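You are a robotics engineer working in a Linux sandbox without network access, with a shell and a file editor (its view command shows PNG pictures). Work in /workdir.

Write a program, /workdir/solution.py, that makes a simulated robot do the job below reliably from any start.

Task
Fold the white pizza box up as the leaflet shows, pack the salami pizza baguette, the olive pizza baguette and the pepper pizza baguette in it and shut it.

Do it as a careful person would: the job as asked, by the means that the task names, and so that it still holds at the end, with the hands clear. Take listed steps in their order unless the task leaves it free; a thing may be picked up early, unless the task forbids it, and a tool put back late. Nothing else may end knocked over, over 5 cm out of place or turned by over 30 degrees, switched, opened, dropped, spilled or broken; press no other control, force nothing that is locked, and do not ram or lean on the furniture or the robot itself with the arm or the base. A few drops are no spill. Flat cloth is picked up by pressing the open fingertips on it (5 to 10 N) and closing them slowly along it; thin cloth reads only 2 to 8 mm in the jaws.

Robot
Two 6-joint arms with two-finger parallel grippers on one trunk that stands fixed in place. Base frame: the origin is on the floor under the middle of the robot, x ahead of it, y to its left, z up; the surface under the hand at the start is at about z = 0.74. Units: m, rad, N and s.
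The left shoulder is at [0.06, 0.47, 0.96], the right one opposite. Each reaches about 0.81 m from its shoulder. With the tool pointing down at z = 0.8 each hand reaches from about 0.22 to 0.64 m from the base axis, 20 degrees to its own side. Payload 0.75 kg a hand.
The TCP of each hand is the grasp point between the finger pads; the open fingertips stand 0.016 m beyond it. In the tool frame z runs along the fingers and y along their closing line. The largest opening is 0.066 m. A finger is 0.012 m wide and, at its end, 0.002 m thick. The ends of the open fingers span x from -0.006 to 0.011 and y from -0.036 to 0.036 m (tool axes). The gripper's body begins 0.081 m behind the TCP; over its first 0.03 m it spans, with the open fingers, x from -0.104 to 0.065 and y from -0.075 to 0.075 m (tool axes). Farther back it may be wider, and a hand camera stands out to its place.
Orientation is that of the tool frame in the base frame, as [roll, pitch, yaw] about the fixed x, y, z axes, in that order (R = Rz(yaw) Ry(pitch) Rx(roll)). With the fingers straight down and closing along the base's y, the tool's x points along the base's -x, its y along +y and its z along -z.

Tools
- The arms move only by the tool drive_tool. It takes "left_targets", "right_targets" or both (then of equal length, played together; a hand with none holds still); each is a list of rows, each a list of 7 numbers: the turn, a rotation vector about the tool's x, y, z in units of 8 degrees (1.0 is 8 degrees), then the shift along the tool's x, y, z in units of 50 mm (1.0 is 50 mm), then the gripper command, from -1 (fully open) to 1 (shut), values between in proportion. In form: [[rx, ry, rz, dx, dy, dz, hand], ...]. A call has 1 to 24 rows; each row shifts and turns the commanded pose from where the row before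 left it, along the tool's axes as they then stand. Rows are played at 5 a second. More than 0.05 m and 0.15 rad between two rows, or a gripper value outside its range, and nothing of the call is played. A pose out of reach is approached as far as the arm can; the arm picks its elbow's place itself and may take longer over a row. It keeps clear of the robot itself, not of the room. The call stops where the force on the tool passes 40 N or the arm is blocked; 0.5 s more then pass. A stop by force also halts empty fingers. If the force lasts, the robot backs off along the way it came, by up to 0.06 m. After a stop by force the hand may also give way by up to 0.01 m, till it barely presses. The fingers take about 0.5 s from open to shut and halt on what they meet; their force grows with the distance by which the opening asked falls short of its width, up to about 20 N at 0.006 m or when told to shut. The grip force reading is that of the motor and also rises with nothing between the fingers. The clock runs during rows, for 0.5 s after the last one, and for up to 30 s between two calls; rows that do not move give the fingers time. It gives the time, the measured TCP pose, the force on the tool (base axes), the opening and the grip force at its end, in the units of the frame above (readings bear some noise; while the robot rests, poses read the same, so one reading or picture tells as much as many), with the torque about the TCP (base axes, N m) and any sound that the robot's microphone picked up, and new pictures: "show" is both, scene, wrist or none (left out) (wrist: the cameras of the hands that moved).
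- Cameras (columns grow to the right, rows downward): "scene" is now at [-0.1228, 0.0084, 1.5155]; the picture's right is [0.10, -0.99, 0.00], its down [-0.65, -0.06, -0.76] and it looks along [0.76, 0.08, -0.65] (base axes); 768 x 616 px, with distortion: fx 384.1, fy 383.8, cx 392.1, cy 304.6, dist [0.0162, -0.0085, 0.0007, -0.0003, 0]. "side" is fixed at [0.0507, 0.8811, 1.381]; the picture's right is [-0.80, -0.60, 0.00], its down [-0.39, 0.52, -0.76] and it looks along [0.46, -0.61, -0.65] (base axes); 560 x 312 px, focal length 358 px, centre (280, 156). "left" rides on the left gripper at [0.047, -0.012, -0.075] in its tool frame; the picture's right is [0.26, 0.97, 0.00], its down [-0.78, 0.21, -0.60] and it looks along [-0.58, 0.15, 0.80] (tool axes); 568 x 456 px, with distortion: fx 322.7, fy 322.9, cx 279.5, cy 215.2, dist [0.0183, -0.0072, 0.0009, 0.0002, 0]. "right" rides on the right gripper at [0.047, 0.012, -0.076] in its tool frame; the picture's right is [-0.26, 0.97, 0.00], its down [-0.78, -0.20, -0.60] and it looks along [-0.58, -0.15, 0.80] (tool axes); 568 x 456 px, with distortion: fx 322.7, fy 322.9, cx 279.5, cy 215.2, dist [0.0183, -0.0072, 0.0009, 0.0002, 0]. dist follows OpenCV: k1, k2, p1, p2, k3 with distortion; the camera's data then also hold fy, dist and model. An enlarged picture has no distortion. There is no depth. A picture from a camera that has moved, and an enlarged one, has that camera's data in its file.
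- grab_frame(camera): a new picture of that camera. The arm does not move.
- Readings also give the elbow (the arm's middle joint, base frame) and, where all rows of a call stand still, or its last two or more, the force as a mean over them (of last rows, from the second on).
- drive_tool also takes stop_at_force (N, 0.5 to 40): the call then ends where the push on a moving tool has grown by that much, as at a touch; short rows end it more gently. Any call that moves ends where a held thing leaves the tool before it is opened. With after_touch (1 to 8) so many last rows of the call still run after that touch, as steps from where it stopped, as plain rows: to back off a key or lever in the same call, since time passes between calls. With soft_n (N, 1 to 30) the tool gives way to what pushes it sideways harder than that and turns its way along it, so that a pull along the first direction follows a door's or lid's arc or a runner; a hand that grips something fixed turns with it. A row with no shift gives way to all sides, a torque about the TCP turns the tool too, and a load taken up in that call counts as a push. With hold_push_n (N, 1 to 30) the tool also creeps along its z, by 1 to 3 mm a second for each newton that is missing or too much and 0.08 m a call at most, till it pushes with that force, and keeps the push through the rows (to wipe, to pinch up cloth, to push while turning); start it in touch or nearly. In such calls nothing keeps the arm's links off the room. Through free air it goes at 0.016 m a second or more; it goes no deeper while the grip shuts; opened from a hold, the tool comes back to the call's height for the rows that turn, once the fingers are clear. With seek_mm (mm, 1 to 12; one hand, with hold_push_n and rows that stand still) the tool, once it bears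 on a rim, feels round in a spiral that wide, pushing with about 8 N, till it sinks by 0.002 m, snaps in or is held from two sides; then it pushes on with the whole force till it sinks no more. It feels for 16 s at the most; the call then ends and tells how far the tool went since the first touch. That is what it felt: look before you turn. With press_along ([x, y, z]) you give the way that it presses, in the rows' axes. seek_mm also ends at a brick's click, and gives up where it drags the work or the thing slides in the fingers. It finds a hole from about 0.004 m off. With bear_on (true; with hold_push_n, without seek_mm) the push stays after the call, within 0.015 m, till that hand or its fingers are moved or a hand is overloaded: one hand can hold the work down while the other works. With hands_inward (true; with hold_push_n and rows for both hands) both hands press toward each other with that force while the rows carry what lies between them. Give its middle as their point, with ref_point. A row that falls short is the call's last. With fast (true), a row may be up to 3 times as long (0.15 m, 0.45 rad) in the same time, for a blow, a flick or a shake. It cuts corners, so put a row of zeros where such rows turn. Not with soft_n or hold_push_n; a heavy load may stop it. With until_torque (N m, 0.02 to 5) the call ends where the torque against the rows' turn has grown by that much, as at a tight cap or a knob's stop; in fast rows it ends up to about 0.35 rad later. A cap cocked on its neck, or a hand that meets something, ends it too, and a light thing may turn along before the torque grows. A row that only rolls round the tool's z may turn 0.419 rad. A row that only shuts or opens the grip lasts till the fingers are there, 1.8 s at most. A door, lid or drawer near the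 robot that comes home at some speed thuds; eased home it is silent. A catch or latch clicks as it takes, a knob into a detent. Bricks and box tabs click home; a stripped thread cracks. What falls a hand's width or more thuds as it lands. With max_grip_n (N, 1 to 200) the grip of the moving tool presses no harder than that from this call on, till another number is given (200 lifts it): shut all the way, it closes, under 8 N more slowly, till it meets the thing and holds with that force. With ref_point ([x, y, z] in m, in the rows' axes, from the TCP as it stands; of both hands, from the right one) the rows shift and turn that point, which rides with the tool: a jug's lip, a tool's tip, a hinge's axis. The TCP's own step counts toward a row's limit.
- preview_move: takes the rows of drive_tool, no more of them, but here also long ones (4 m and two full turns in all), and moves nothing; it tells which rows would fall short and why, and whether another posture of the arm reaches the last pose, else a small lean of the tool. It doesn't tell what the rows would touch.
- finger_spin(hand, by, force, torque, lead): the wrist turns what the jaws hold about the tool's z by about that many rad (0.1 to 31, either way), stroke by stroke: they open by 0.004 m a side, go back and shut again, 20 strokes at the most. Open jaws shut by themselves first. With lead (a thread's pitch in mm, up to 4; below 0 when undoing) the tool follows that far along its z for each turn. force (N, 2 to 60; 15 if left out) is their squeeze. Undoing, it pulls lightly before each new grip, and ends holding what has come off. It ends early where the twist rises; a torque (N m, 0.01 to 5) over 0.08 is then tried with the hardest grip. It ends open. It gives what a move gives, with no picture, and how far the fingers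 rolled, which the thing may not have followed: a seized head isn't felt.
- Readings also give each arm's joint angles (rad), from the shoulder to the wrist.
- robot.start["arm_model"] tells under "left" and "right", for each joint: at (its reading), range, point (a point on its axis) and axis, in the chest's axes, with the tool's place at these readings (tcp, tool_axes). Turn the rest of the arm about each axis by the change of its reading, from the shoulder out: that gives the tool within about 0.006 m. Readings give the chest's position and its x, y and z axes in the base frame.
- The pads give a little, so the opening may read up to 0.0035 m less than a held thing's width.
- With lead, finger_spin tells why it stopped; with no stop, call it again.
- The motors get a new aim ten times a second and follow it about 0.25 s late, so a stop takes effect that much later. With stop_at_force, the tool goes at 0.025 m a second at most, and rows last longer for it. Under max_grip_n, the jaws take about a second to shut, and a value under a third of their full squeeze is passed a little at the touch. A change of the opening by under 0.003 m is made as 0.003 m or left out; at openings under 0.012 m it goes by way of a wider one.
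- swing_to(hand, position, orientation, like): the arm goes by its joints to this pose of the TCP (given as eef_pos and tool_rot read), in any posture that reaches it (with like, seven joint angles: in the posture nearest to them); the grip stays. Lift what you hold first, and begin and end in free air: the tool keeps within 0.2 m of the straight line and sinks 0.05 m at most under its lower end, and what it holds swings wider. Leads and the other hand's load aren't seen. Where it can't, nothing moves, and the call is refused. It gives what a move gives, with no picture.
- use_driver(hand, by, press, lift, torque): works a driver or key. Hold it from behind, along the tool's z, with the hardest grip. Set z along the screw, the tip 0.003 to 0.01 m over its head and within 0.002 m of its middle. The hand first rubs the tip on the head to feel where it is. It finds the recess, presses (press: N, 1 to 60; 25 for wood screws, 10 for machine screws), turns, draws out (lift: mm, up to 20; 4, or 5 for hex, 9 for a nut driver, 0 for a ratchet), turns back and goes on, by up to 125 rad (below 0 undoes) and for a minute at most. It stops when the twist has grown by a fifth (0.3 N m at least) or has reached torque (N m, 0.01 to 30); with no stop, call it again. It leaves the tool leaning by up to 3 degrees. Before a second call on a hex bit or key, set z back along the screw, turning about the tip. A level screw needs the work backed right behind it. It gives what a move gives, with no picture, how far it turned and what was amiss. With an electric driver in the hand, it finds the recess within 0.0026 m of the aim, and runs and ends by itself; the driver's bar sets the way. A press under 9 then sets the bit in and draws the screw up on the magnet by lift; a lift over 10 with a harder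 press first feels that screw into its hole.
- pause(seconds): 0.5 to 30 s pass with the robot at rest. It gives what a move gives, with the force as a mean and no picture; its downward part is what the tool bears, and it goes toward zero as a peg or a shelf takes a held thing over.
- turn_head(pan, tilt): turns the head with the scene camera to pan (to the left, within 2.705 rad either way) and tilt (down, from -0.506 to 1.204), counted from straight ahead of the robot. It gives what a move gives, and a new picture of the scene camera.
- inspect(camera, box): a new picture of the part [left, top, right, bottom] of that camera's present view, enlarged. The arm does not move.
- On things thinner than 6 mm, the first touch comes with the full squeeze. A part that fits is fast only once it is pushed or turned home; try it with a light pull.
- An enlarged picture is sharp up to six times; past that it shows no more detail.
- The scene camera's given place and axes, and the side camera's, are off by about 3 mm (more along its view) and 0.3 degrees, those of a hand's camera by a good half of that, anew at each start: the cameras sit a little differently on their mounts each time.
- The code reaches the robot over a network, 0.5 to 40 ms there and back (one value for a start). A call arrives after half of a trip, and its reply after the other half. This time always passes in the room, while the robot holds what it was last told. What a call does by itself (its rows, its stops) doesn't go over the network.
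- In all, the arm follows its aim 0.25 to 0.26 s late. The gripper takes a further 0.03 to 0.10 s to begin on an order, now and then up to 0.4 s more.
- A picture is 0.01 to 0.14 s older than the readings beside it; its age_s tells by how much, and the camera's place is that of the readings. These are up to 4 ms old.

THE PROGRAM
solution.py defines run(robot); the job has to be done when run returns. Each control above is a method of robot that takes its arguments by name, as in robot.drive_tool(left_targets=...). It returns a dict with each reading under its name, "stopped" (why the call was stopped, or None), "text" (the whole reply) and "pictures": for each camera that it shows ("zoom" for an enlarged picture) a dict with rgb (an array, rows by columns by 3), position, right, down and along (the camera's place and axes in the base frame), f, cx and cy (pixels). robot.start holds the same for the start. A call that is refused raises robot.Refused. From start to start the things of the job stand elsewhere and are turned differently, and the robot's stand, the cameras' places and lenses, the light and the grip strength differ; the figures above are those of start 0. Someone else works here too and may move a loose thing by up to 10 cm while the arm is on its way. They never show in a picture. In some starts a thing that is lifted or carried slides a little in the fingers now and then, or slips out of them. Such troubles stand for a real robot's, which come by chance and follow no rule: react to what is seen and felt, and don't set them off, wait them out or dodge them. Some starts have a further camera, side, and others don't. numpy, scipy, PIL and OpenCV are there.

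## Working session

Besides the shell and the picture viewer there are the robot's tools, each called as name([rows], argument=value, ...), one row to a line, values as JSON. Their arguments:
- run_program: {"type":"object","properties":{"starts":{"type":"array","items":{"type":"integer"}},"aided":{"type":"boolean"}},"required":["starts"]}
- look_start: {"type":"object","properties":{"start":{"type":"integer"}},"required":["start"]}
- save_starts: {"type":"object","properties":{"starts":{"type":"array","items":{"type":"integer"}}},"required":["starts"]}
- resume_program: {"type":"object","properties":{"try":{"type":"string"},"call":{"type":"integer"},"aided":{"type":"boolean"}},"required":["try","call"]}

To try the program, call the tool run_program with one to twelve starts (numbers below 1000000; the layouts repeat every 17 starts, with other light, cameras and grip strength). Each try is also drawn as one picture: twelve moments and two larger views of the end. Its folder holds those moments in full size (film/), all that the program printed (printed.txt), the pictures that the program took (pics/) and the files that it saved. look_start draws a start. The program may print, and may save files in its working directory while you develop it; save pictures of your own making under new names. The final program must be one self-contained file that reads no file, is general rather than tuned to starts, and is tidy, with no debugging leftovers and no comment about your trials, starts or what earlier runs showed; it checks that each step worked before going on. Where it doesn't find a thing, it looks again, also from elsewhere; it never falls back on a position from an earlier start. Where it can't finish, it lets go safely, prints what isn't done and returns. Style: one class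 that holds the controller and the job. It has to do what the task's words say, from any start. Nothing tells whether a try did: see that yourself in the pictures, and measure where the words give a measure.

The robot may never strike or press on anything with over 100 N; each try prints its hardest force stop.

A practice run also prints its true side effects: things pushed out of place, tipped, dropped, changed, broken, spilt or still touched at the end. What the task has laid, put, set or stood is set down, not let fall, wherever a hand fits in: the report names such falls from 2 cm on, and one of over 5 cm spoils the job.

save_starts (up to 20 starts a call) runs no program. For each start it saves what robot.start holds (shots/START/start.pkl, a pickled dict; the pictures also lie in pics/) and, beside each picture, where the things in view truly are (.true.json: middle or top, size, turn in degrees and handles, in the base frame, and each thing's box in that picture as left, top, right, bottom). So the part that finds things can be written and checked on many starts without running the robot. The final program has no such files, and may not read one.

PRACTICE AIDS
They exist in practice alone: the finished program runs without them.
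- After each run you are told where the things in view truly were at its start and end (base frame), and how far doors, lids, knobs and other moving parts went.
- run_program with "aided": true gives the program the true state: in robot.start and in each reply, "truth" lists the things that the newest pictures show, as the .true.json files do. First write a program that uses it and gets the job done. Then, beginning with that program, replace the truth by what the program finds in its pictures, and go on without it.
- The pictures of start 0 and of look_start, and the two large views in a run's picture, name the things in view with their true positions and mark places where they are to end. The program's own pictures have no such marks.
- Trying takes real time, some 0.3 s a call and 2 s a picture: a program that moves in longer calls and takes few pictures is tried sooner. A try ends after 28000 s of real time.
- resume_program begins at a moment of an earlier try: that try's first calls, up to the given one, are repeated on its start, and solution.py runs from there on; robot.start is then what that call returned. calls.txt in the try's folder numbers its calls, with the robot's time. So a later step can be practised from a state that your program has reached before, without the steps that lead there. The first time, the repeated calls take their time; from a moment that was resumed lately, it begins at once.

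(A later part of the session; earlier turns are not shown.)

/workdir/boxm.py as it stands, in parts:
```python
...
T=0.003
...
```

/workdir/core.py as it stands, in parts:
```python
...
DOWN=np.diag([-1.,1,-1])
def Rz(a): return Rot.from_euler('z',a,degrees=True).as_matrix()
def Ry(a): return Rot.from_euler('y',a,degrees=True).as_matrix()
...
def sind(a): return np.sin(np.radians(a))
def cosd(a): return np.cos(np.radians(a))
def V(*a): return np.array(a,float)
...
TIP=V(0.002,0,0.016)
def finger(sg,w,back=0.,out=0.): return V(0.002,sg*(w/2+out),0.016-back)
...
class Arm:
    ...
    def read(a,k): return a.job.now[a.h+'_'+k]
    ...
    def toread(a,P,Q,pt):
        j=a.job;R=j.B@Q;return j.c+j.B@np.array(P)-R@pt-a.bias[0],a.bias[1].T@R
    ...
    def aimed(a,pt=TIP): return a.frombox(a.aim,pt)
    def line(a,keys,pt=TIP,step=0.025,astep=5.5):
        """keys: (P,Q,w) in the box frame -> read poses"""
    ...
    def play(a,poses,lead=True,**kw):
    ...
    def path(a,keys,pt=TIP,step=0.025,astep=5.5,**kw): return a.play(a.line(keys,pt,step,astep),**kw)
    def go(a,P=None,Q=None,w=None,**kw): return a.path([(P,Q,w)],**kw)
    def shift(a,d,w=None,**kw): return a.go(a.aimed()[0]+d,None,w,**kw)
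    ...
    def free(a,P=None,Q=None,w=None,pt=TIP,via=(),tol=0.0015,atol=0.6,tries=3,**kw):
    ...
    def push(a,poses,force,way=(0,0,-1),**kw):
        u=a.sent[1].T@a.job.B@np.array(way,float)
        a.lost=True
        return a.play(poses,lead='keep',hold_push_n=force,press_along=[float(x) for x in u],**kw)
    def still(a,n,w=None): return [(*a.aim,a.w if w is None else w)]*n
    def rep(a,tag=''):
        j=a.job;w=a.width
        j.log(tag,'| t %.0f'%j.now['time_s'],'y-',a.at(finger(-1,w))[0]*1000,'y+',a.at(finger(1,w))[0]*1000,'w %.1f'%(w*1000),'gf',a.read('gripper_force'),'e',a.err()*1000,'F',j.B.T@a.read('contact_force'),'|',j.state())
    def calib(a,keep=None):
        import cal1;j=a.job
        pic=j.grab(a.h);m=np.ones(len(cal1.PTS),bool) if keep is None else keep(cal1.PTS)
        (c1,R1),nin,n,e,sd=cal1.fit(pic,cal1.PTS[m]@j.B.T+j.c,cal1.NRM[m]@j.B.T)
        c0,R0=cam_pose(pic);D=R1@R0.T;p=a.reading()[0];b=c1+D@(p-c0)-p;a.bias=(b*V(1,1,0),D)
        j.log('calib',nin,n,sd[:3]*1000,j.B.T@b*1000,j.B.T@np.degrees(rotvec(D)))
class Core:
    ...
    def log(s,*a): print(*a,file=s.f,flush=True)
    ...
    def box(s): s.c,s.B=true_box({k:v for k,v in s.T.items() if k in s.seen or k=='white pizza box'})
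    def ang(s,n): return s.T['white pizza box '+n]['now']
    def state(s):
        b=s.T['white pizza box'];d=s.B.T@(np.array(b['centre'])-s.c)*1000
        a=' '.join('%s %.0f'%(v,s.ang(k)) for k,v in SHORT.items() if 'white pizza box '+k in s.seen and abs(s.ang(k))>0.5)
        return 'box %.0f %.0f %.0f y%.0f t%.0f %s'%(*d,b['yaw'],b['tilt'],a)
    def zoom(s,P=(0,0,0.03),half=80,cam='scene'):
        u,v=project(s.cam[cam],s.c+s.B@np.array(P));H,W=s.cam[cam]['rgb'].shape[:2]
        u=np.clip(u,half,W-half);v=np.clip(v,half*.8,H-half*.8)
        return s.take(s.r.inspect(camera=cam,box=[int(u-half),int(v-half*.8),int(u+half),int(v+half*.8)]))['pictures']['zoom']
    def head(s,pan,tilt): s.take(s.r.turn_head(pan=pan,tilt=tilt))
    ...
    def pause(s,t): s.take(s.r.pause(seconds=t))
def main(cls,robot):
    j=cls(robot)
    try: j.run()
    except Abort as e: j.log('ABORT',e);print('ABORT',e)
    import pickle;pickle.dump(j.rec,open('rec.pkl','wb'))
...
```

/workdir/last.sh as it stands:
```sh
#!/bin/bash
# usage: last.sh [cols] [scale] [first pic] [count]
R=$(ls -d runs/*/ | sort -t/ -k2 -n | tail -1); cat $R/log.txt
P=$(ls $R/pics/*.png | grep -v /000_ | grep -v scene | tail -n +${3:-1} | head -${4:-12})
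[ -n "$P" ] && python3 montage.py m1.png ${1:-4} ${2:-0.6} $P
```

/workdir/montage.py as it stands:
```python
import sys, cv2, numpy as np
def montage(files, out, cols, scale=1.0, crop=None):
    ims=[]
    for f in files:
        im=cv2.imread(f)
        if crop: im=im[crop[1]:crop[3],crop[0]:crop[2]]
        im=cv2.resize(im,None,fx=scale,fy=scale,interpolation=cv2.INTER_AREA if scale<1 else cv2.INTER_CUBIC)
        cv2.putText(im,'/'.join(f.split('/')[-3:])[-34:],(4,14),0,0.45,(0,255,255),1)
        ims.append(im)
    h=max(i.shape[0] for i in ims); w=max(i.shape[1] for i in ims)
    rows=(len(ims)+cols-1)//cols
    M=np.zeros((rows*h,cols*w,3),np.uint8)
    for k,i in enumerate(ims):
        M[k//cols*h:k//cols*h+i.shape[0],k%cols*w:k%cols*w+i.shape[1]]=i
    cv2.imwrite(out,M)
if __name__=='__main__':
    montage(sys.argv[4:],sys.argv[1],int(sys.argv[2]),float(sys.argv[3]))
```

run_program(starts=[2], aided=true)

```text
start 2: the program ran to its end; ended at 94 s after 48 calls; force stops 0; side effects: none; picture: runs/021_start2/film.png
truly, at the start (base frame, m): white pizza box middle [0.461, 0.281, 0.741], turned -3.0 degrees; salami pizza baguette middle [0.536, -0.107, 0.754], turned 87.0 degrees; white pizza box inside top [0.461, 0.283, 0.743], turned -3.0 degrees; olive pizza baguette middle [0.456, -0.097, 0.754], turned 85.0 degrees; pepper pizza baguette middle [0.377, -0.086, 0.754], turned 83.0 degrees; white pizza box left side middle [0.33, 0.287, 0.741], turned to 0.0 degrees (shut 90.0, open 0.0); white pizza box front wall middle [0.455, 0.15, 0.741], turned to -0.0 degrees (shut 90.0, open 0.0); white pizza box left front ear middle [0.324, 0.155, 0.741], turned to -0.0 degrees (shut 90.0, open 0.0); white pizza box wall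 top middle [0.454, 0.122, 0.741], turned to -0.0 degrees (shut 90.0, open 0.0); white pizza box left back ear middle [0.336, 0.418, 0.741], turned to 0.0 degrees (shut 90.0, open 0.0); white pizza box back wall middle [0.467, 0.412, 0.741], turned to 0.0 degrees (shut 90.0, open 0.0); baking tray middle [0.456, -0.097, 0.746], turned 85.0 degrees; white pizza box inner wall middle [0.453, 0.095, 0.741], turned to 0.0 degrees (shut 90.0, open 0.0); white pizza box right side middle [0.592, 0.275, 0.741], turned to 0.0 degrees (shut 90.0, open 0.0); white pizza box right front ear middle [0.586, 0.143, 0.741], turned to -0.0 degrees (shut 90.0, open 0.0); white pizza box right back ear middle [0.598, 0.406, 0.741], turned to 0.0 degrees (shut 90.0, open 0.0)
truly, at the end (base frame, m): white pizza box middle [0.436, 0.281, 0.742], turned -2.0 degrees; salami pizza baguette middle [0.536, -0.107, 0.754], turned 87.0 degrees; white pizza box inside top [0.436, 0.283, 0.743], turned -2.0 degrees; olive pizza baguette middle [0.456, -0.097, 0.754], turned 85.0 degrees; pepper pizza baguette middle [0.377, -0.086, 0.754], turned 83.0 degrees; white pizza box left side middle [0.305, 0.285, 0.742], turned to 0.2 degrees (shut 90.0, open 0.0); white pizza box left back ear middle [0.309, 0.416, 0.742], turned to 0.3 degrees (shut 90.0, open 0.0); white pizza box back wall middle [0.44, 0.412, 0.741], turned to 0.0 degrees (shut 90.0, open 0.0); white pizza box left front ear middle [0.3, 0.153, 0.742], turned to -0.0 degrees (shut 90.0, open 0.0); white pizza box front wall middle [0.431, 0.15, 0.742], turned to -0.0 degrees (shut 90.0, open 0.0); white pizza box right side middle [0.567, 0.277, 0.742], turned to 0.1 degrees (shut 90.0, open 0.0); white pizza box wall top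 middle [0.43, 0.122, 0.741], turned to 0.0 degrees (shut 90.0, open 0.0); white pizza box left lid wing middle [0.323, 0.546, 0.742], turned to 0.0 degrees (shut 90.0, open 0.0); white pizza box lid middle [0.444, 0.538, 0.741], turned to -0.0 degrees (shut 90.0, open 0.0); white pizza box right back ear middle [0.571, 0.407, 0.742], turned to 0.1 degrees (shut 90.0, open 0.0); white pizza box inner wall middle [0.429, 0.095, 0.741], turned to -0.0 degrees (shut 90.0, open 0.0)
truly, parts that move: white pizza box left side turns from 90 (shut) to 0 (open) degrees: 0 at the start, 0 to 0.2 on the way, 0.2 at the end; white pizza box front wall turns from 90 (shut) to 0 (open) degrees: -0 at the start, -0 to -0 on the way, -0 at the end; white pizza box left front ear turns from 90 (shut) to 0 (open) degrees: -0 at the start, -0 to -0 on the way, -0 at the end; white pizza box wall top turns from 90 (shut) to 0 (open) degrees: -0 at the start, -0 to -0 on the way, 0 at the end; white pizza box left back ear turns from 90 (shut) to 0 (open) degrees: 0 at the start, 0 to 0.3 on the way, 0.3 at the end; white pizza box back wall turns from 90 (shut) to 0 (open) degrees: 0 at the start, 0 to 0 on the way, 0 at the end; white pizza box inner wall turns from 90 (shut) to 0 (open) degrees: 0 at the start, 0 to 0 on the way, -0 at the end; white pizza box right side turns from 90 (shut) to 0 (open) degrees: 0 at the start, 0 to 0.1 on the way, 0.1 at the end
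```

```bash
cd /workdir && ./last.sh 3 0.6 | cut -c1-220
```

```text
drag | t 13 y- [-44.1  96.6   2.7] y+ [-44.1  96.6   2.7] w 0.0 gf 17.6 e [15.9 -1.5 -6.3] F [14.  -0.8 10.1] | box -27 -2 1 y-2 t0 
calib 136 144 [1.1 0.5 0.8] [-1.8 -1.4  1.5] [-0.3 -0.5 -1.4]
beside | t 23 y- [-153.1   49.1  -14.7] y+ [-92.8  49.7   9.4] w 65.0 gf 0.0 e [ 0.7 -0.6  1.1] F [-4.   2.9  4.5] | box -0 -0 1 y-2 t0 
half | t 27 y- [-147.    49.8   10.8] y+ [-129.3   49.8   17.9] w 19.0 gf 0.0 e [-1.7 -0.2 -0.5] F [ 5.2 -5.  -4.7] | box 7 0 2 y-2 t0 
pinched | t 30 y- [-118.1   49.6   38.3] y+ [-118.1   49.6   38.3] w 0.0 gf 18.6 e [-0.8 -0.4  0.1] F [-1.   0.6 -3.6] | box 7 0 2 y-2 t0 
peak 70 | t 31 y- [-117.7   49.4   35. ] y+ [-117.7   49.4   35. ] w 0.0 gf 18.6 e [-0.1 -0.6  0.5] F [ 5.8 -4.1 -5.9] | box 0 -0 2 y-2 t0 
   back box 0 -0 2 y-2 t0 
   open box 0 -0 2 y-2 t0 
   later box 0 -0 2 y-2 t0 
   again | t 42 y- [-128.1   53.8   27.5] y+ [-128.1   53.8   27.5] w 0.0 gf 17.8 e [1.3 3.8 0.5] F [-1.  -0.3 -1.2] | box 0 -0 2 y-2 t0 
peak 90 | t 44 y- [-104.5   47.    37.6] y+ [-104.5   47.    37.6] w 0.0 gf 18.0 e [ 2. -3.  1.] F [-7.7  2.5  1.7] | box 0 -0 2 y-2 t0 
   back box 0 -0 2 y-2 t0 
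   open box 0 -0 2 y-2 t0 
   later box 0 -0 2 y-2 t0 
   again | t 55 y- [-123.    51.5   32. ] y+ [-123.    51.5   32. ] w 0.0 gf 17.1 e [-2.8  1.5 -1.5] F [ 1.4  0.2 -0.4] | box 0 -0 2 y-2 t0 
peak 110 | t 58 y- [-93.6  45.5  36.5] y+ [-93.6  45.5  36.5] w 0.0 gf 17.1 e [ 1.7 -4.5  1.9] F [-8.2  1.9  1.8] | box 0 -0 2 y-2 t0 
   back box 0 -0 2 y-2 t0 
   open box 0 -0 2 y-2 t0 
   later box 0 -0 2 y-2 t0 
   again | t 68 y- [-107.4   47.6   36.8] y+ [-107.4   47.6   36.8] w 0.0 gf 17.4 e [ 1.9 -2.4  0.4] F [-1.2  1.2 -0.4] | box 0 -0 2 y-2 t0 
peak 130 | t 71 y- [-84.6  45.2  30.2] y+ [-84.6  45.2  30.2] w 0.0 gf 18.7 e [ 1.  -4.8  1.2] F [-10.6   2.4   1.8] | box 0 -0 2 y-2 t0 
   back box 0 -0 2 y-2 t0 
   open box 0 -0 2 y-2 t0 
   later box 0 -0 2 y-2 t0 
   again | t 81 y- [-97.2  45.9  36.7] y+ [-97.2  45.9  36.7] w 0.0 gf 12.2 e [ 0.8 -4.1  1.2] F [-0.8 -1.   0.5] | box 0 -0 2 y-2 t0 
peak 145 | t 84 y- [-78.7  45.5  22.9] y+ [-78.7  45.5  22.9] w 0.0 gf 11.4 e [ 1.2 -4.5  0.2] F [-10.9   1.5   3.6] | box 0 -0 2 y-2 t0 
   back box 0 -0 2 y-2 t0 
   open box 0 -0 2 y-2 t0 
   later box 0 -0 2 y-2 t0 
   again | t 94 y- [-87.5  46.   34.3] y+ [-87.5  46.   34.3] w 0.0 gf 13.0 e [ 2.7 -3.9  2.1] F [-1.7  0.6  0.1] | box 0 -0 2 y-2 t0 
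```

View /workdir/m1.png

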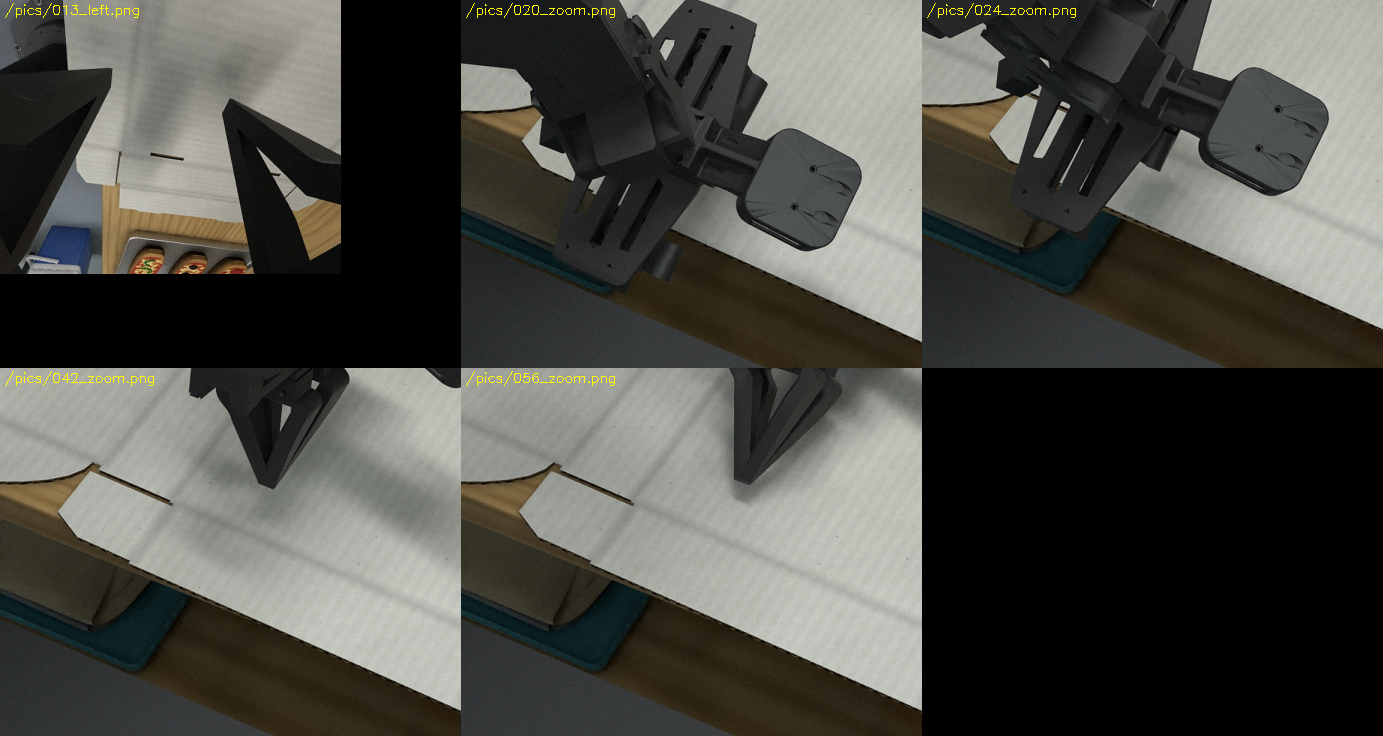

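```bash
cd /workdir && cat > solution.py <<'EOF'
import sys; sys.path.insert(0,'/workdir')
from core import *
Q0=Rz(-90)@DOWN
H=0.0495
class J(Core):
    def drag(s,dx):
        a=s.L;Q=Q0
        a.free((-0.02,0.1,0.009),Q,0.0,via=[((-0.02,0.1,0.05),Q,0)]);a.push(a.still(5),6);a.push(a.line([(a.aimed()[0]+s.B.T@V(dx,0,0),None,None)],step=0.006),6);a.rep('drag');a.shift(V(0,0,0.04));s.box()
    def edge(s,sg,Y,th): return V(sg*(0.1065+H*cosd(th)),Y,0.0015+H*sind(th))
    def lift(s,a,sg,Y,phi,top):
        Q=Ry(sg*phi)@Q0;w=0.060;A=V(sg*0.101,Y,0.003)
        a.free(A+V(0,0,0.03),Q,w,pt=finger(-sg,w),via=[(A+V(0,0,0.08),Q,w)],tol=0.002)
        a.go(A,Q,w,pt=finger(-sg,w),step=0.006);a.rep('beside')
        a.push(a.still(4),6);a.rep('pressed')
        a.push([(*a.toread(A,Q,finger(-sg,max(w,0.052))),w) for w in (0.056,0.052,0.048,0.044,0.044,0.044)],6,max_grip_n=8);a.rep('squeezed')
        pt=finger(-sg,a.width)
        a.push(a.line([(a.aimed(pt)[0],Ry(sg*(phi-top))@Q0,None)],pt,astep=4),6);a.rep('rolled')
        a.play(a.line([(a.aimed(pt)[0]+V(0,0,0.01),Ry(sg*(phi-top+15))@Q0,0.066),(a.aimed(pt)[0]+V(0,0,0.06),Q0,0.066)],pt),max_grip_n=200);a.rep('let go');s.box()
    def scoop(s,a,sg,Y,phi,d,th0):
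        Q=Ry(sg*phi)@Q0;w=0.05;pB=finger(sg,w,d);E=s.edge(sg,Y,th0);n=V(sg*cosd(phi),0,-sind(phi))
        a.free(E+n*0.008-Q[:,2]*0.03,Q,w,pt=pB,tol=0.002)
        a.go(E+n*0.008,Q,w,pt=pB,step=0.008);a.rep('beside')
        poses=[]
        for w in list(np.arange(0.044,0.021,-0.006))+list(np.arange(0.022,0.002,-0.003))+[0,0,0]:
            th=max(th0,90-phi-np.degrees(np.arctan2(max(w-0.003,0),d)))
            poses.append((*a.toread(s.edge(sg,Y,th)+n*max(0,w-0.026)/3,Q,finger(sg,max(w,0.003),d)),w))
        a.play(poses);a.rep('pinched');s.zoom((sg*0.13,Y,0.02),50)
    def bend(s,a,sg,Y,th,d,w=None):
        a.go((sg*0.1065,Y,0.004),Ry(sg*(90-th))@Q0,w,pt=TIP+V(0,0,H-d),astep=4)
    def run(s):
        s.R.free((0.3,-0.25,0.3),DOWN)
        s.head(0.45,0.9);s.box();a=s.L;b=s.R
        s.drag(-0.036);sg=-1;Y=0.05;d=0.024
        a.free((-0.08,0,0.06),Q0,0.062);a.calib()
        s.lift(a,sg,Y,20,62)
        s.scoop(a,sg,Y,20,d,s.ang('left side'));s.box()
        if a.width<0.001: return
        for pk in (70,90,110,130,145):
            s.bend(a,sg,Y,pk,d);a.rep('peak %d'%pk)
            if pk in(110,145): s.zoom((sg*0.13,Y,0.02),50)
            s.bend(a,sg,Y,pk-25,d);s.log('   back',s.state())
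            a.play(a.still(3,0.05));s.log('   open',s.state());s.pause(4);s.log('   later',s.state())
            a.play(a.still(4,0.0));a.rep('   again')
def run(robot): main(J,robot)
EOF
```

```text
(no output)
```

run_program(starts=[2], aided=true)

```text
start 2: the program ran to its end; ended at 109 s after 56 calls; force stops 0; side effects: none; picture: runs/022_start2/film.png
truly, at the start (base frame, m): white pizza box middle [0.461, 0.281, 0.741], turned -3.0 degrees; salami pizza baguette middle [0.536, -0.107, 0.754], turned 87.0 degrees; white pizza box inside top [0.461, 0.283, 0.743], turned -3.0 degrees; olive pizza baguette middle [0.456, -0.097, 0.754], turned 85.0 degrees; pepper pizza baguette middle [0.377, -0.086, 0.754], turned 83.0 degrees; white pizza box left side middle [0.33, 0.287, 0.741], turned to 0.0 degrees (shut 90.0, open 0.0); white pizza box front wall middle [0.455, 0.15, 0.741], turned to -0.0 degrees (shut 90.0, open 0.0); white pizza box left front ear middle [0.324, 0.155, 0.741], turned to -0.0 degrees (shut 90.0, open 0.0); white pizza box wall top middle [0.454, 0.122, 0.741], turned to -0.0 degrees (shut 90.0, open 0.0); white pizza box left back ear middle [0.336, 0.418, 0.741], turned to 0.0 degrees (shut 90.0, open 0.0); white pizza box back wall middle [0.467, 0.412, 0.741], turned to 0.0 degrees (shut 90.0, open 0.0); baking tray middle [0.456, -0.097, 0.746], turned 85.0 degrees; white pizza box inner wall middle [0.453, 0.095, 0.741], turned to 0.0 degrees (shut 90.0, open 0.0); white pizza box right side middle [0.592, 0.275, 0.741], turned to 0.0 degrees (shut 90.0, open 0.0); white pizza box right front ear middle [0.586, 0.143, 0.741], turned to -0.0 degrees (shut 90.0, open 0.0); white pizza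 box right back ear middle [0.598, 0.406, 0.741], turned to 0.0 degrees (shut 90.0, open 0.0)
truly, at the end (base frame, m): white pizza box middle [0.55, 0.282, 0.741], turned -1.0 degrees; salami pizza baguette middle [0.536, -0.107, 0.754], turned 87.0 degrees; white pizza box inside top [0.551, 0.284, 0.743], turned -1.0 degrees; olive pizza baguette middle [0.456, -0.097, 0.754], turned 85.0 degrees; pepper pizza baguette middle [0.377, -0.086, 0.754], turned 83.0 degrees; white pizza box left side middle [0.424, 0.284, 0.756], turned to 36.3 degrees (shut 90.0, open 0.0); white pizza box left back ear middle [0.427, 0.415, 0.756], turned to 0.1 degrees (shut 90.0, open 0.0); white pizza box left front ear middle [0.421, 0.152, 0.756], turned to -0.0 degrees (shut 90.0, open 0.0); white pizza box back wall middle [0.553, 0.413, 0.742], turned to 0.0 degrees (shut 90.0, open 0.0); white pizza box left lid wing middle [0.435, 0.545, 0.742], turned to 0.1 degrees (shut 90.0, open 0.0); white pizza box front wall middle [0.548, 0.151, 0.741], turned to -0.0 degrees (shut 90.0, open 0.0); white pizza box lid middle [0.556, 0.539, 0.742], turned to -0.0 degrees (shut 90.0, open 0.0); white pizza box wall top middle [0.547, 0.123, 0.741], turned to 0.0 degrees (shut 90.0, open 0.0); white pizza box inner wall middle [0.547, 0.095, 0.742], turned to 0.0 degrees (shut 90.0, open 0.0); white pizza box right side middle [0.682, 0.279, 0.742], turned to 0.8 degrees (shut 90.0, open 0.0); white pizza box right back ear middle [0.684, 0.41, 0.742], turned to 0.2 degrees (shut 90.0, open 0.0)
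truly, parts that move: white pizza box left side turns from 90 (shut) to 0 (open) degrees: 0 at the start, 0 to 97.5 on the way, 36.3 at the end; white pizza box front wall turns from 90 (shut) to 0 (open) degrees: -0 at the start, -0 to 0.4 on the way, -0 at the end; white pizza box left front ear turns from 90 (shut) to 0 (open) degrees: -0 at the start, -0 to -0 on the way, -0 at the end; white pizza box wall top turns from 90 (shut) to 0 (open) degrees: -0 at the start, -0 to -0 on the way, 0 at the end; white pizza box left back ear turns from 90 (shut) to 0 (open) degrees: 0 at the start, 0 to 0.1 on the way, 0.1 at the end; white pizza box back wall turns from 90 (shut) to 0 (open) degrees: 0 at the start, -0.1 to 0.1 on the way, 0 at the end; white pizza box inner wall turns from 90 (shut) to 0 (open) degrees: 0 at the start, 0 to 0 on the way, 0 at the end; white pizza box right side turns from 90 (shut) to 0 (open) degrees: 0 at the start, 0 to 0.9 on the way, 0.8 at the end
```

```bash
cd /workdir && ./last.sh 3 0.6 | cut -c1-220
```

```text
drag | t 12 y- [-48.4  97.6   2.9] y+ [-48.4  97.6   2.9] w 0.0 gf 18.0 e [ 7.5 -0.7 -6.1] F [12.5 -0.4  8. ] | box -25 -1 1 y-2 t0 
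calib 133 140 [1.  0.5 0.9] [-2.  -1.9  1.6] [-0.3 -0.6 -1.3]
beside | t 24 y- [-154.8   48.6  -15.5] y+ [-99.6  48.8   5.1] w 58.9 gf 0.0 e [ 2.  -1.3  2.1] F [-5.2  2.6  4. ] | box 0 -0 1 y-2 t0 
pressed | t 25 y- [-153.    48.   -17.1] y+ [-97.9  48.3   3.8] w 58.9 gf 0.1 e [ 3.8 -1.9  0.6] F [-7.7  3.8 11.2] | box 1 -0 1 y-2 t0 
squeezed | t 32 y- [-141.5   47.1  -13.8] y+ [-96.7  47.2   3.8] w 48.2 gf 6.9 e [ 6.3 -2.8  0.9] F [-4.6  3.1 10.5] | box 5 -0 1 y-1 t0 LS 1
rolled | t 36 y- [-134.4   46.1   34.5] y+ [-101.2   45.4    5.6] w 44.0 gf 0.2 e [ 2.9 -4.2  1.6] F [-3.   3.2 15.3] | box 7 -1 1 y-2 t0 LS 59
let go | t 38 y- [-163.2   47.3   57.1] y+ [-97.5  46.8  56.7] w 65.7 gf 0.2 e [-3.5 -3.  -5.5] F [ 6.9 -2.9 -2.6] | box 10 0 1 y-1 t0 LS 30
beside | t 44 y- [-150.    48.9    1.6] y+ [-102.8   48.8   19. ] w 50.4 gf 0.0 e [-1.1 -1.2  1. ] F [-4.6  2.6  4.4] | box -0 -0 1 y-1 t0 LS 30
pinched | t 48 y- [-114.5   50.8   26.1] y+ [-111.8   50.8   27.1] w 2.9 gf 23.2 e [0.6 0.8 0.6] F [ 0.9 -1.9 -2.2] | box 5 0 3 y-1 t1 LS 63 RS 1
peak 70 | t 48 y- [-117.4   51.4   27.3] y+ [-114.8   51.4   28.3] w 2.8 gf 22.8 e [-0.9  1.4 -0.2] F [-0.3  0.4 -3.4] | box 2 1 3 y-2 t1 LS 63 RS 1
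   back box -1 -1 2 y-2 t0 LS 45 RS 1
   open box -1 -0 2 y-2 t0 LS 32 RS 1
   later box -1 -0 2 y-2 t0 LS 32 RS 1
   again | t 59 y- [-124.8   46.5   22.5] y+ [-123.3   46.5   24.1] w 2.2 gf 22.6 e [ 0.5 -3.5  1.3] F [-0.5  2.2  3.5] | box 2 -0 1 y-2 t0 LS 43 RS 1
peak 90 | t 62 y- [-106.9   51.2   30.4] y+ [-104.7   51.2   30.4] w 2.2 gf 23.3 e [0.7 1.2 0.9] F [-6.4  2.7  5.2] | box 4 1 2 y-3 t0 LS 86 RS 1
   back box 2 3 1 y-2 t0 LS 64 RS 1
   open box 2 3 1 y-2 t0 LS 42 RS 1
   later box 2 3 1 y-2 t0 LS 42 RS 1
   again | t 71 y- [-122.    50.8   25.7] y+ [-117.    50.7   28.1] w 5.6 gf 23.1 e [-2.2  0.8 -0.2] F [-1.3  0.2  3.6] | box 12 2 1 y-2 t0 LS 46 RS 1
peak 110 | t 74 y- [-92.1  48.4  38.4] y+ [-88.7  48.4  37.3] w 3.6 gf 23.3 e [ 7.4 -1.6  9.9] F [-3.  -1.2 17.5] | box 13 1 1 y-3 t0 LS 98 RS 1
   back box 13 2 1 y-3 t0 LS 77 RS 1
   open box 15 1 1 y-2 t0 LS 48 RS 1
   later box 15 1 1 y-2 t0 LS 48 RS 1
   again | t 84 y- [-103.8   48.5   36. ] y+ [-101.1   48.5   36.4] w 2.8 gf 23.1 e [ 6.3 -1.5  6.8] F [ 0.9 -2.3  1.9] | box 38 2 1 y-1 t0 LS 48 RS 1
   text: stopped in row 3 (left hand): the held thing left the tool; the commanded pose is now the measured one
peak 130 | t 86 y- [-104.6   52.4   30. ] y+ [-104.6   52.4   30. ] w 0.0 gf 16.4 e [-0.  0. -0.] F [ 5.3 -2.1  0.1] | box 45 4 1 y-2 t0 LS 38 RS 1
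   back box 49 4 1 y-1 t0 LS 37 RS 1
   open box 79 2 1 y-2 t0 LS 31 RS 1
   later box 79 2 1 y-2 t0 LS 31 RS 1
   again | t 96 y- [-101.7   50.1   29.1] y+ [-101.7   50.1   29.1] w 0.0 gf 16.5 e [-1.8  0.1  0.4] F [ 0.7 -1.1  1.2] | box 79 2 1 y-2 t0 LS 36 RS 1
peak 145 | t 99 y- [-87.5  48.9  18.4] y+ [-87.5  48.9  18.4] w 0.0 gf 15.9 e [-1.9 -1.1 -0.2] F [-12.6   1.9   6.4] | box 91 4 2 y-1 t0 LS 22 RS 1
   back box 91 4 1 y-1 t0 LS 36 RS 1
   open box 100 3 1 y-1 t0 LS 31 RS 1
   later box 100 3 1 y-1 t0 LS 31 RS 1
   again | t 109 y- [-95.3  52.   25. ] y+ [-95.3  52.   25. ] w 0.0 gf 12.6 e [-1.5  2.  -1.1] F [1.5 0.2 0.3] | box 100 3 1 y-1 t0 LS 36 RS 1
```

```bash
cd /workdir && python3 - <<'EOF'
s=open('/workdir/solution.py').read()
i=s.index("        for pk in (70,90");j=s.index("def run(robot)")
s=s[:i]+'''        s.bend(a,sg,Y,95,d);a.rep('peak');s.pause(20);a.rep('held')
        s.bend(a,sg,Y,52,d);s.log('   back',s.state())
        a.play(a.still(3,0.03));s.log('   open',s.state());a.play(a.still(4,0.0));a.rep('   again')
        s.bend(a,sg,Y,138,d);a.rep('peak');s.zoom((sg*0.1,Y,0.02),50)
        rho=H-d+0.002;poses=[];P0=a.aimed(finger(sg,0.003))[0]
        for k in np.linspace(0,1,13)[1:]:
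            w=0.003+0.04*min(1,1.5*k);th=135+15*k
            poses.append((*a.toread(P0+V(-sg*rho*(cosd(135)-cosd(th)),0,rho*(sind(th)-sind(135))),Ry(-sg*48*(1-k))@Q0,finger(sg,w)),w))
        a.play(poses);a.rep('pivot')
        for k in range(4): a.shift(V(-sg*0.001,0,-0.005));a.rep('down')
        s.zoom((sg*0.1,Y,0.02),50)
        a.path([(a.aimed()[0]+V(sg*0.005,0,0.03),None,0.066),(a.aimed()[0]+V(sg*0.015,0,0.075),None,0.066)],step=0.008);a.rep('up');s.pause(10);a.rep('later')
'''+s[j:]
s=s.replace("d=0.024","d=0.018")
open('/workdir/solution.py','w').write(s)
EOF
```

```text
(no output)
```

run_program(starts=[2], aided=true)

```text
start 2: the program ran to its end; ended at 98 s after 41 calls; force stops 0; side effects: none; picture: runs/023_start2/film.png
truly, at the start (base frame, m): white pizza box middle [0.461, 0.281, 0.741], turned -3.0 degrees; salami pizza baguette middle [0.536, -0.107, 0.754], turned 87.0 degrees; white pizza box inside top [0.461, 0.283, 0.743], turned -3.0 degrees; olive pizza baguette middle [0.456, -0.097, 0.754], turned 85.0 degrees; pepper pizza baguette middle [0.377, -0.086, 0.754], turned 83.0 degrees; white pizza box left side middle [0.33, 0.287, 0.741], turned to 0.0 degrees (shut 90.0, open 0.0); white pizza box front wall middle [0.455, 0.15, 0.741], turned to -0.0 degrees (shut 90.0, open 0.0); white pizza box left front ear middle [0.324, 0.155, 0.741], turned to -0.0 degrees (shut 90.0, open 0.0); white pizza box wall top middle [0.454, 0.122, 0.741], turned to -0.0 degrees (shut 90.0, open 0.0); white pizza box left back ear middle [0.336, 0.418, 0.741], turned to 0.0 degrees (shut 90.0, open 0.0); white pizza box back wall middle [0.467, 0.412, 0.741], turned to 0.0 degrees (shut 90.0, open 0.0);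 baking tray middle [0.456, -0.097, 0.746], turned 85.0 degrees; white pizza box inner wall middle [0.453, 0.095, 0.741], turned to 0.0 degrees (shut 90.0, open 0.0); white pizza box right side middle [0.592, 0.275, 0.741], turned to 0.0 degrees (shut 90.0, open 0.0); white pizza box right front ear middle [0.586, 0.143, 0.741], turned to -0.0 degrees (shut 90.0, open 0.0); white pizza box right back ear middle [0.598, 0.406, 0.741], turned to 0.0 degrees (shut 90.0, open 0.0)
truly, at the end (base frame, m): white pizza box middle [0.509, 0.286, 0.742], turned -1.0 degrees; salami pizza baguette middle [0.536, -0.107, 0.754], turned 87.0 degrees; white pizza box inside top [0.509, 0.288, 0.743], turned -1.0 degrees; olive pizza baguette middle [0.456, -0.097, 0.754], turned 85.0 degrees; pepper pizza baguette middle [0.377, -0.086, 0.754], turned 83.0 degrees; white pizza box left side middle [0.393, 0.289, 0.764], turned to 67.7 degrees (shut 90.0, open 0.0); white pizza box left back ear middle [0.396, 0.419, 0.764], turned to -0.9 degrees (shut 90.0, open 0.0); white pizza box back wall middle [0.512, 0.418, 0.742], turned to -0.0 degrees (shut 90.0, open 0.0); white pizza box left front ear middle [0.39, 0.156, 0.764], turned to -0.9 degrees (shut 90.0, open 0.0); white pizza box left lid wing middle [0.393, 0.549, 0.742], turned to 0.0 degrees (shut 90.0, open 0.0); white pizza box front wall middle [0.507, 0.155, 0.742], turned to 0.0 degrees (shut 90.0, open 0.0); white pizza box wall top middle [0.506, 0.127, 0.742], turned to -0.0 degrees (shut 90.0, open 0.0); white pizza box lid middle [0.514, 0.544, 0.741], turned to 0.0 degrees (shut 90.0, open 0.0); white pizza box right side middle [0.64, 0.284, 0.742], turned to 1.0 degrees (shut 90.0, open 0.0); white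 pizza box inner wall middle [0.506, 0.1, 0.742], turned to -0.0 degrees (shut 90.0, open 0.0); white pizza box right back ear middle [0.643, 0.414, 0.742], turned to 0.2 degrees (shut 90.0, open 0.0)
truly, parts that move: white pizza box left side turns from 90 (shut) to 0 (open) degrees: 0 at the start, 0 to 135.4 on the way, 67.7 at the end; white pizza box front wall turns from 90 (shut) to 0 (open) degrees: -0 at the start, -0 to 0.2 on the way, 0 at the end; white pizza box left front ear turns from 90 (shut) to 0 (open) degrees: -0 at the start, -0.9 to -0 on the way, -0.9 at the end; white pizza box wall top turns from 90 (shut) to 0 (open) degrees: -0 at the start, -0 to -0 on the way, -0 at the end; white pizza box left back ear turns from 90 (shut) to 0 (open) degrees: 0 at the start, -0.9 to 0.1 on the way, -0.9 at the end; white pizza box back wall turns from 90 (shut) to 0 (open) degrees: 0 at the start, -0.1 to 0.1 on the way, -0 at the end; white pizza box inner wall turns from 90 (shut) to 0 (open) degrees: 0 at the start, 0 to 0 on the way, -0 at the end; white pizza box right side turns from 90 (shut) to 0 (open) degrees: 0 at the start, 0 to 1 on the way, 1 at the end
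```

```bash
cd /workdir && ./last.sh 3 0.6 | cut -c1-220
```

```text
drag | t 12 y- [-48.2  97.5   2.9] y+ [-48.2  97.5   2.9] w 0.0 gf 18.0 e [ 7.7 -0.8 -6.1] F [12.5 -0.4  8. ] | box -25 -1 1 y-2 t0 
calib 136 144 [1.1 0.6 0.9] [-2.6 -1.7  1.3] [-0.2 -0.5 -1.3]
beside | t 23 y- [-153.5   50.4  -15.8] y+ [-98.3  50.5   4.8] w 58.9 gf 0.3 e [3.3 0.5 1.8] F [-4.1  2.9  4.1] | box 0 0 1 y-2 t0 
pressed | t 24 y- [-151.1   49.5  -17.6] y+ [-96.   49.6   3.7] w 59.1 gf 0.5 e [ 5.6 -0.4  0.3] F [-7.4  3.2 12.3] | box 2 0 1 y-2 t0 
squeezed | t 31 y- [-142.2   49.3  -14.5] y+ [-95.2  49.5   3.6] w 50.4 gf 6.5 e [ 6.7 -0.6  0.5] F [-3.7  1.3  7.9] | box 4 0 1 y-2 t0 LS 1
rolled | t 34 y- [-131.4   48.4   34.2] y+ [-97.7  47.9   5.6] w 44.2 gf 0.9 e [ 5.9 -1.8  0.3] F [-3.2  2.1 13.8] | box 6 0 1 y-2 t0 LS 69
let go | t 37 y- [-161.4   48.5   57.6] y+ [-95.5  48.2  57.3] w 65.9 gf 0.1 e [-1.5 -1.7 -5.2] F [ 7.3 -2.5 -3.2] | box 9 -0 1 y-1 t0 LS 32
beside | t 42 y- [-152.5   48.5    9. ] y+ [-105.1   48.3   26. ] w 50.3 gf 0.1 e [-2.3 -1.6  1.1] F [-4.9  1.6  4.7] | box 0 -0 1 y-1 t0 LS 32
pinched | t 46 y- [-121.1   49.6   28.9] y+ [-114.8   49.6   31.1] w 6.6 gf 7.8 e [-2.1 -0.4 -1.6] F [-0.8  1.2 -5.9] | box 10 1 4 y-2 t1 LS 50
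peak | t 48 y- [-108.5   52.2   35.2] y+ [-101.2   52.2   34.6] w 7.3 gf 9.8 e [-1.1  2.2 -0.5] F [-8.3  2.1  1.8] | box 16 5 3 y-2 t1 LS 71 RS 1
held | t 68 y- [-106.8   51.7   34.7] y+ [-99.5  51.8  34.1] w 7.4 gf 9.0 e [ 0.6  1.8 -1. ] F [-1.2 -0.2  2. ] | box 18 5 3 y-2 t1 LS 71 RS 1
   back box -2 6 1 y-1 t0 LS 52 RS 1
   open box -2 6 1 y-1 t0 LS 40 RS 1
   again | t 74 y- [-128.5   50.4   27.5] y+ [-126.5   50.4   29. ] w 2.4 gf 23.1 e [-1.6  0.4 -0.6] F [-2.1  1.9  2.9] | box -0 6 1 y-1 t0 LS 50 RS 1
peak | t 79 y- [-82.4  51.6  27.7] y+ [-81.   51.6  26.2] w 2.1 gf 22.6 e [1.4 1.6 1.9] F [-7.4  1.9  9.3] | box 3 6 1 y-2 t0 LS 135 RS 1 LF -1
pivot | t 82 y- [-81.3  52.8  17.4] y+ [-38.2  52.8  17.1] w 43.1 gf 0.0 e [-2.4  2.8 -2. ] F [ 8.4 -2.4 -4.6] | box 45 8 1 y-1 t0 LS 69 RS 1 LF -1 LB -1
down | t 82 y- [-78.7  51.5  13.6] y+ [-35.6  51.5  13.9] w 43.1 gf 0.4 e [-0.9  1.5 -0.5] F [-5.   0.6  3.4] | box 48 9 1 y-1 t0 LS 68 RS 1 LF -1 LB -1
down | t 83 y- [-78.   52.8   9.1] y+ [-35.   52.8   9.4] w 43.1 gf 0.6 e [-1.2  2.8 -0. ] F [-5.7  1.6  4. ] | box 49 9 2 y-1 t0 LS 68 RS 1 LF -1 LB -1
down | t 84 y- [-77.4  53.2   3.6] y+ [-34.3  53.1   3.8] w 43.1 gf 0.3 e [-1.6  3.1 -0.5] F [-6.1  2.5  4.7] | box 49 9 1 y-1 t0 LS 68 RS 1 LF -1 LB -1
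down | t 85 y- [-75.3  52.8   2.2] y+ [-32.7  52.8   2.6] w 42.6 gf 0.1 e [-0.7  2.8  3.2] F [-10.7   3.6  13.3] | box 50 8 1 y-1 t0 LS 68 RS 1 LF -1 LB -1
up | t 87 y- [-103.8   53.7   71.3] y+ [-37.9  54.1  71.2] w 65.9 gf 0.1 e [-2.6  3.9 -3. ] F [ 6.1 -1.6 -4.6] | box 55 7 2 y-1 t0 LS 68 RS 1 LF -1 LB -1
later | t 98 y- [-104.9   53.9   72.3] y+ [-39.   54.1  72. ] w 65.9 gf 0.0 e [-3.7  4.  -2.1] F [ 4.1 -0.9 -3.7] | box 55 7 2 y-1 t0 LS 68 RS 1 LF -1 LB -1
```

```bash
cd /workdir
python3 - <<'EOF'
s=open('/workdir/solution.py').read()
i=s.index("        s.bend(a,sg,Y,95,d);a.rep('peak');s.pause(20)");j=s.index("def run(robot)")
s=s[:i]+'''        rest=68
        for hold in (0,10,30,60,120):
            s.bend(a,sg,Y,135,d);a.rep('peak')
            for k in range(0,hold,30): s.pause(min(30,hold))
            s.log('   held',hold,s.state(),a.read('contact_force'),a.read('torque'))
            s.bend(a,sg,Y,rest+4,d);s.log('   back',s.state())
            a.play(a.still(3,0.04));s.log('   open',s.state());rest=s.ang('left side');s.box();s.bend(a,sg,Y,rest,d);a.play(a.still(4,0.0));s.box()
        s.bend(a,sg,Y,142,d);a.rep('peak');s.zoom((sg*0.1,Y,0.02),50)
'''+s[j:]
s=s.replace("list(np.arange(0.022,0.002,-0.003))+[0,0,0]:","list(np.arange(0.022,0.002,-0.003))+[0,0,0]:").replace("finger(sg,max(w,0.003),d)),w))","finger(sg,max(w,0.003),d)),w if w>0.012 else 0))").replace("d=0.018","d=0.022")
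open('/workdir/solution.py','w').write(s)
EOF
```

```text
(no output)
```

run_program(starts=[2], aided=true)

```text
start 2: the program ran to its end; ended at 333 s after 63 calls; force stops 0; side effects: pizza carton left side is still touched; picture: runs/024_start2/film.png
truly, at the start (base frame, m): white pizza box middle [0.461, 0.281, 0.741], turned -3.0 degrees; salami pizza baguette middle [0.536, -0.107, 0.754], turned 87.0 degrees; white pizza box inside top [0.461, 0.283, 0.743], turned -3.0 degrees; olive pizza baguette middle [0.456, -0.097, 0.754], turned 85.0 degrees; pepper pizza baguette middle [0.377, -0.086, 0.754], turned 83.0 degrees; white pizza box left side middle [0.33, 0.287, 0.741], turned to 0.0 degrees (shut 90.0, open 0.0); white pizza box front wall middle [0.455, 0.15, 0.741], turned to -0.0 degrees (shut 90.0, open 0.0); white pizza box left front ear middle [0.324, 0.155, 0.741], turned to -0.0 degrees (shut 90.0, open 0.0); white pizza box wall top middle [0.454, 0.122, 0.741], turned to -0.0 degrees (shut 90.0, open 0.0); white pizza box left back ear middle [0.336, 0.418, 0.741], turned to 0.0 degrees (shut 90.0, open 0.0); white pizza box back wall middle [0.467, 0.412, 0.741], turned to 0.0 degrees (shut 90.0, open 0.0); baking tray middle [0.456, -0.097, 0.746], turned 85.0 degrees; white pizza box inner wall middle [0.453, 0.095, 0.741], turned to 0.0 degrees (shut 90.0, open 0.0); white pizza box right side middle [0.592, 0.275, 0.741], turned to 0.0 degrees (shut 90.0, open 0.0); white pizza box right front ear middle [0.586, 0.143, 0.741], turned to -0.0 degrees (shut 90.0, open 0.0); white pizza box right back ear middle [0.598, 0.406, 0.741], turned to 0.0 degrees (shut 90.0, open 0.0)
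truly, at the end (base frame, m): white pizza box middle [0.459, 0.285, 0.741], turned -6.0 degrees; salami pizza baguette middle [0.536, -0.107, 0.754], turned 87.0 degrees; white pizza box inside top [0.459, 0.287, 0.743], turned -6.0 degrees; olive pizza baguette middle [0.456, -0.097, 0.754], turned 85.0 degrees; pepper pizza baguette middle [0.377, -0.086, 0.754], turned 83.0 degrees; white pizza box left side middle [0.371, 0.294, 0.758], turned to 138.1 degrees (shut 90.0, open 0.0); white pizza box left back ear middle [0.384, 0.424, 0.759], turned to -3.0 degrees (shut 90.0, open 0.0); white pizza box back wall middle [0.473, 0.415, 0.741], turned to 0.0 degrees (shut 90.0, open 0.0); white pizza box left front ear middle [0.357, 0.162, 0.759], turned to -3.0 degrees (shut 90.0, open 0.0); white pizza box front wall middle [0.446, 0.154, 0.742], turned to 0.3 degrees (shut 90.0, open 0.0); white pizza box right side middle [0.59, 0.271, 0.742], turned to 0.5 degrees (shut 90.0, open 0.0); white pizza box left lid wing middle [0.365, 0.557, 0.742], turned to 0.1 degrees (shut 90.0, open 0.0); white pizza box right back ear middle [0.603, 0.401, 0.742], turned to 0.1 degrees (shut 90.0, open 0.0); white pizza box wall top middle [0.443, 0.127, 0.742], turned to -0.0 degrees (shut 90.0, open 0.0); white pizza box lid middle [0.486, 0.541, 0.741], turned to -0.0 degrees (shut 90.0, open 0.0); white pizza box inner wall middle [0.44, 0.099, 0.742], turned to -0.0 degrees (shut 90.0, open 0.0)
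truly, parts that move: white pizza box left side turns from 90 (shut) to 0 (open) degrees: 0 at the start, 0 to 138.1 on the way, 138.1 at the end; white pizza box front wall turns from 90 (shut) to 0 (open) degrees: -0 at the start, -0 to 0.6 on the way, 0.3 at the end; white pizza box left front ear turns from 90 (shut) to 0 (open) degrees: -0 at the start, -3 to -0 on the way, -3 at the end; white pizza box wall top turns from 90 (shut) to 0 (open) degrees: -0 at the start, -0 to -0 on the way, -0 at the end; white pizza box left back ear turns from 90 (shut) to 0 (open) degrees: 0 at the start, -3 to 0.2 on the way, -3 at the end; white pizza box back wall turns from 90 (shut) to 0 (open) degrees: 0 at the start, -0.3 to 0.2 on the way, 0 at the end; white pizza box inner wall turns from 90 (shut) to 0 (open) degrees: 0 at the start, 0 to 0 on the way, -0 at the end; white pizza box right side turns from 90 (shut) to 0 (open) degrees: 0 at the start, 0 to 0.6 on the way, 0.5 at the end
```

```bash
cd /workdir && ./last.sh 3 0.6 | cut -c1-220 | tail -n +7
```

```text
let go | t 38 y- [-160.6   47.5   57.6] y+ [-94.9  47.2  57.7] w 65.7 gf 0.1 e [-0.8 -2.7 -4.8] F [ 7.1 -2.9 -2.9] | box 15 1 1 y-1 t0 LS 31
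beside | t 44 y- [-148.6   48.2    5.4] y+ [-101.3   47.9   22.5] w 50.3 gf 0.1 e [ 0.4 -2.   1.8] F [-6.4  2.5  4.1] | box 0 0 1 y-1 t0 LS 31
pinched | t 47 y- [-115.2   48.4   28.9] y+ [-112.5   48.4   29.9] w 2.9 gf 23.6 e [ 0.6 -1.6  1.5] F [ 0.7 -1.3 -4.2] | box 6 -1 2 y-1 t0 LS 63
peak | t 51 y- [-88.5  51.8  26.2] y+ [-86.9  51.8  24.7] w 2.2 gf 23.1 e [-0.7  1.8  2. ] F [-9.1  1.1  6.1] | box -1 4 1 y-2 t0 LS 132 RS 1
   held 0 box -1 4 1 y-2 t0 LS 132 RS 1 [-9.1, 1.3, 6.1] [0.04, -0.35, -0.14]
   back box 1 1 2 y-2 t0 LS 72 RS 1
   open box -0 1 1 y-2 t0 LS 67 RS 1
peak | t 63 y- [-88.9  52.2  25.8] y+ [-87.4  52.2  24.3] w 2.1 gf 23.3 e [-1.1  2.2  1.6] F [-8.8  0.6  4.8] | box -0 5 1 y-3 t0 LS 133 RS 1
   held 10 box -0 5 1 y-3 t0 LS 134 RS 1 LF -1 [-4.9, 1.1, 4.4] [0.03, -0.22, -0.09]
   back box -1 0 2 y-3 t0 LS 71 RS 1 LF -1
   open box -1 0 1 y-4 t0 LS 71 RS 1 LF -1
peak | t 86 y- [-88.6  51.6  25.6] y+ [-87.2  51.6  24.2] w 2.0 gf 22.3 e [-0.9  1.7  1.4] F [-9.7  1.7  5.2] | box -1 3 1 y-4 t0 LS 133 RS 1 LF -1 FW 1
   held 30 box -1 3 1 y-4 t0 LS 134 RS 1 LF -1 [-1.3, -0.6, 5.5] [-0.04, -0.16, -0.07]
   back box 1 0 1 y-4 t0 LS 76 RS 1 LF -1
   open box 1 0 1 y-4 t0 LS 75 RS 1 LF -1
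peak | t 128 y- [-89.   51.3  26. ] y+ [-87.6  51.4  24.6] w 2.0 gf 22.8 e [-1.3  1.4  1.9] F [-10.4   1.8   4.4] | box -2 4 1 y-5 t0 LS 134 RS 1 LF -1 FW 1
   held 60 box -1 4 1 y-4 t0 LS 134 RS 1 LF -1 [1.8, -0.7, 5.9] [0.01, -0.01, -0.06]
   back box 1 1 2 y-5 t0 LS 80 RS 1 LF -1
   open box 1 1 1 y-5 t0 LS 79 LF -1
peak | t 200 y- [-88.2  51.6  26.3] y+ [-86.7  51.6  24.9] w 2.0 gf 23.5 e [-0.4  1.7  2.1] F [-9.3  0.7  6.1] | box -1 3 1 y-5 t0 LS 134 LF -1
   held 120 box -1 3 1 y-5 t0 LS 135 LF -1 LB -1 [-0.9, 0.5, 7.4] [0.04, 0.07, -0.05]
   back box 1 1 2 y-6 t0 LS 83 LF -1 LB -1
   open box 1 1 1 y-6 t0 LS 80 LF -1 LB -1
peak | t 333 y- [-86.6  51.8  24.4] y+ [-85.2  51.8  22.6] w 2.2 gf 22.6 e [-1.1  1.9  2.5] F [-12.6   1.8   7.5] | box -1 3 1 y-6 t0 LS 138 LF -3 LB -3
```

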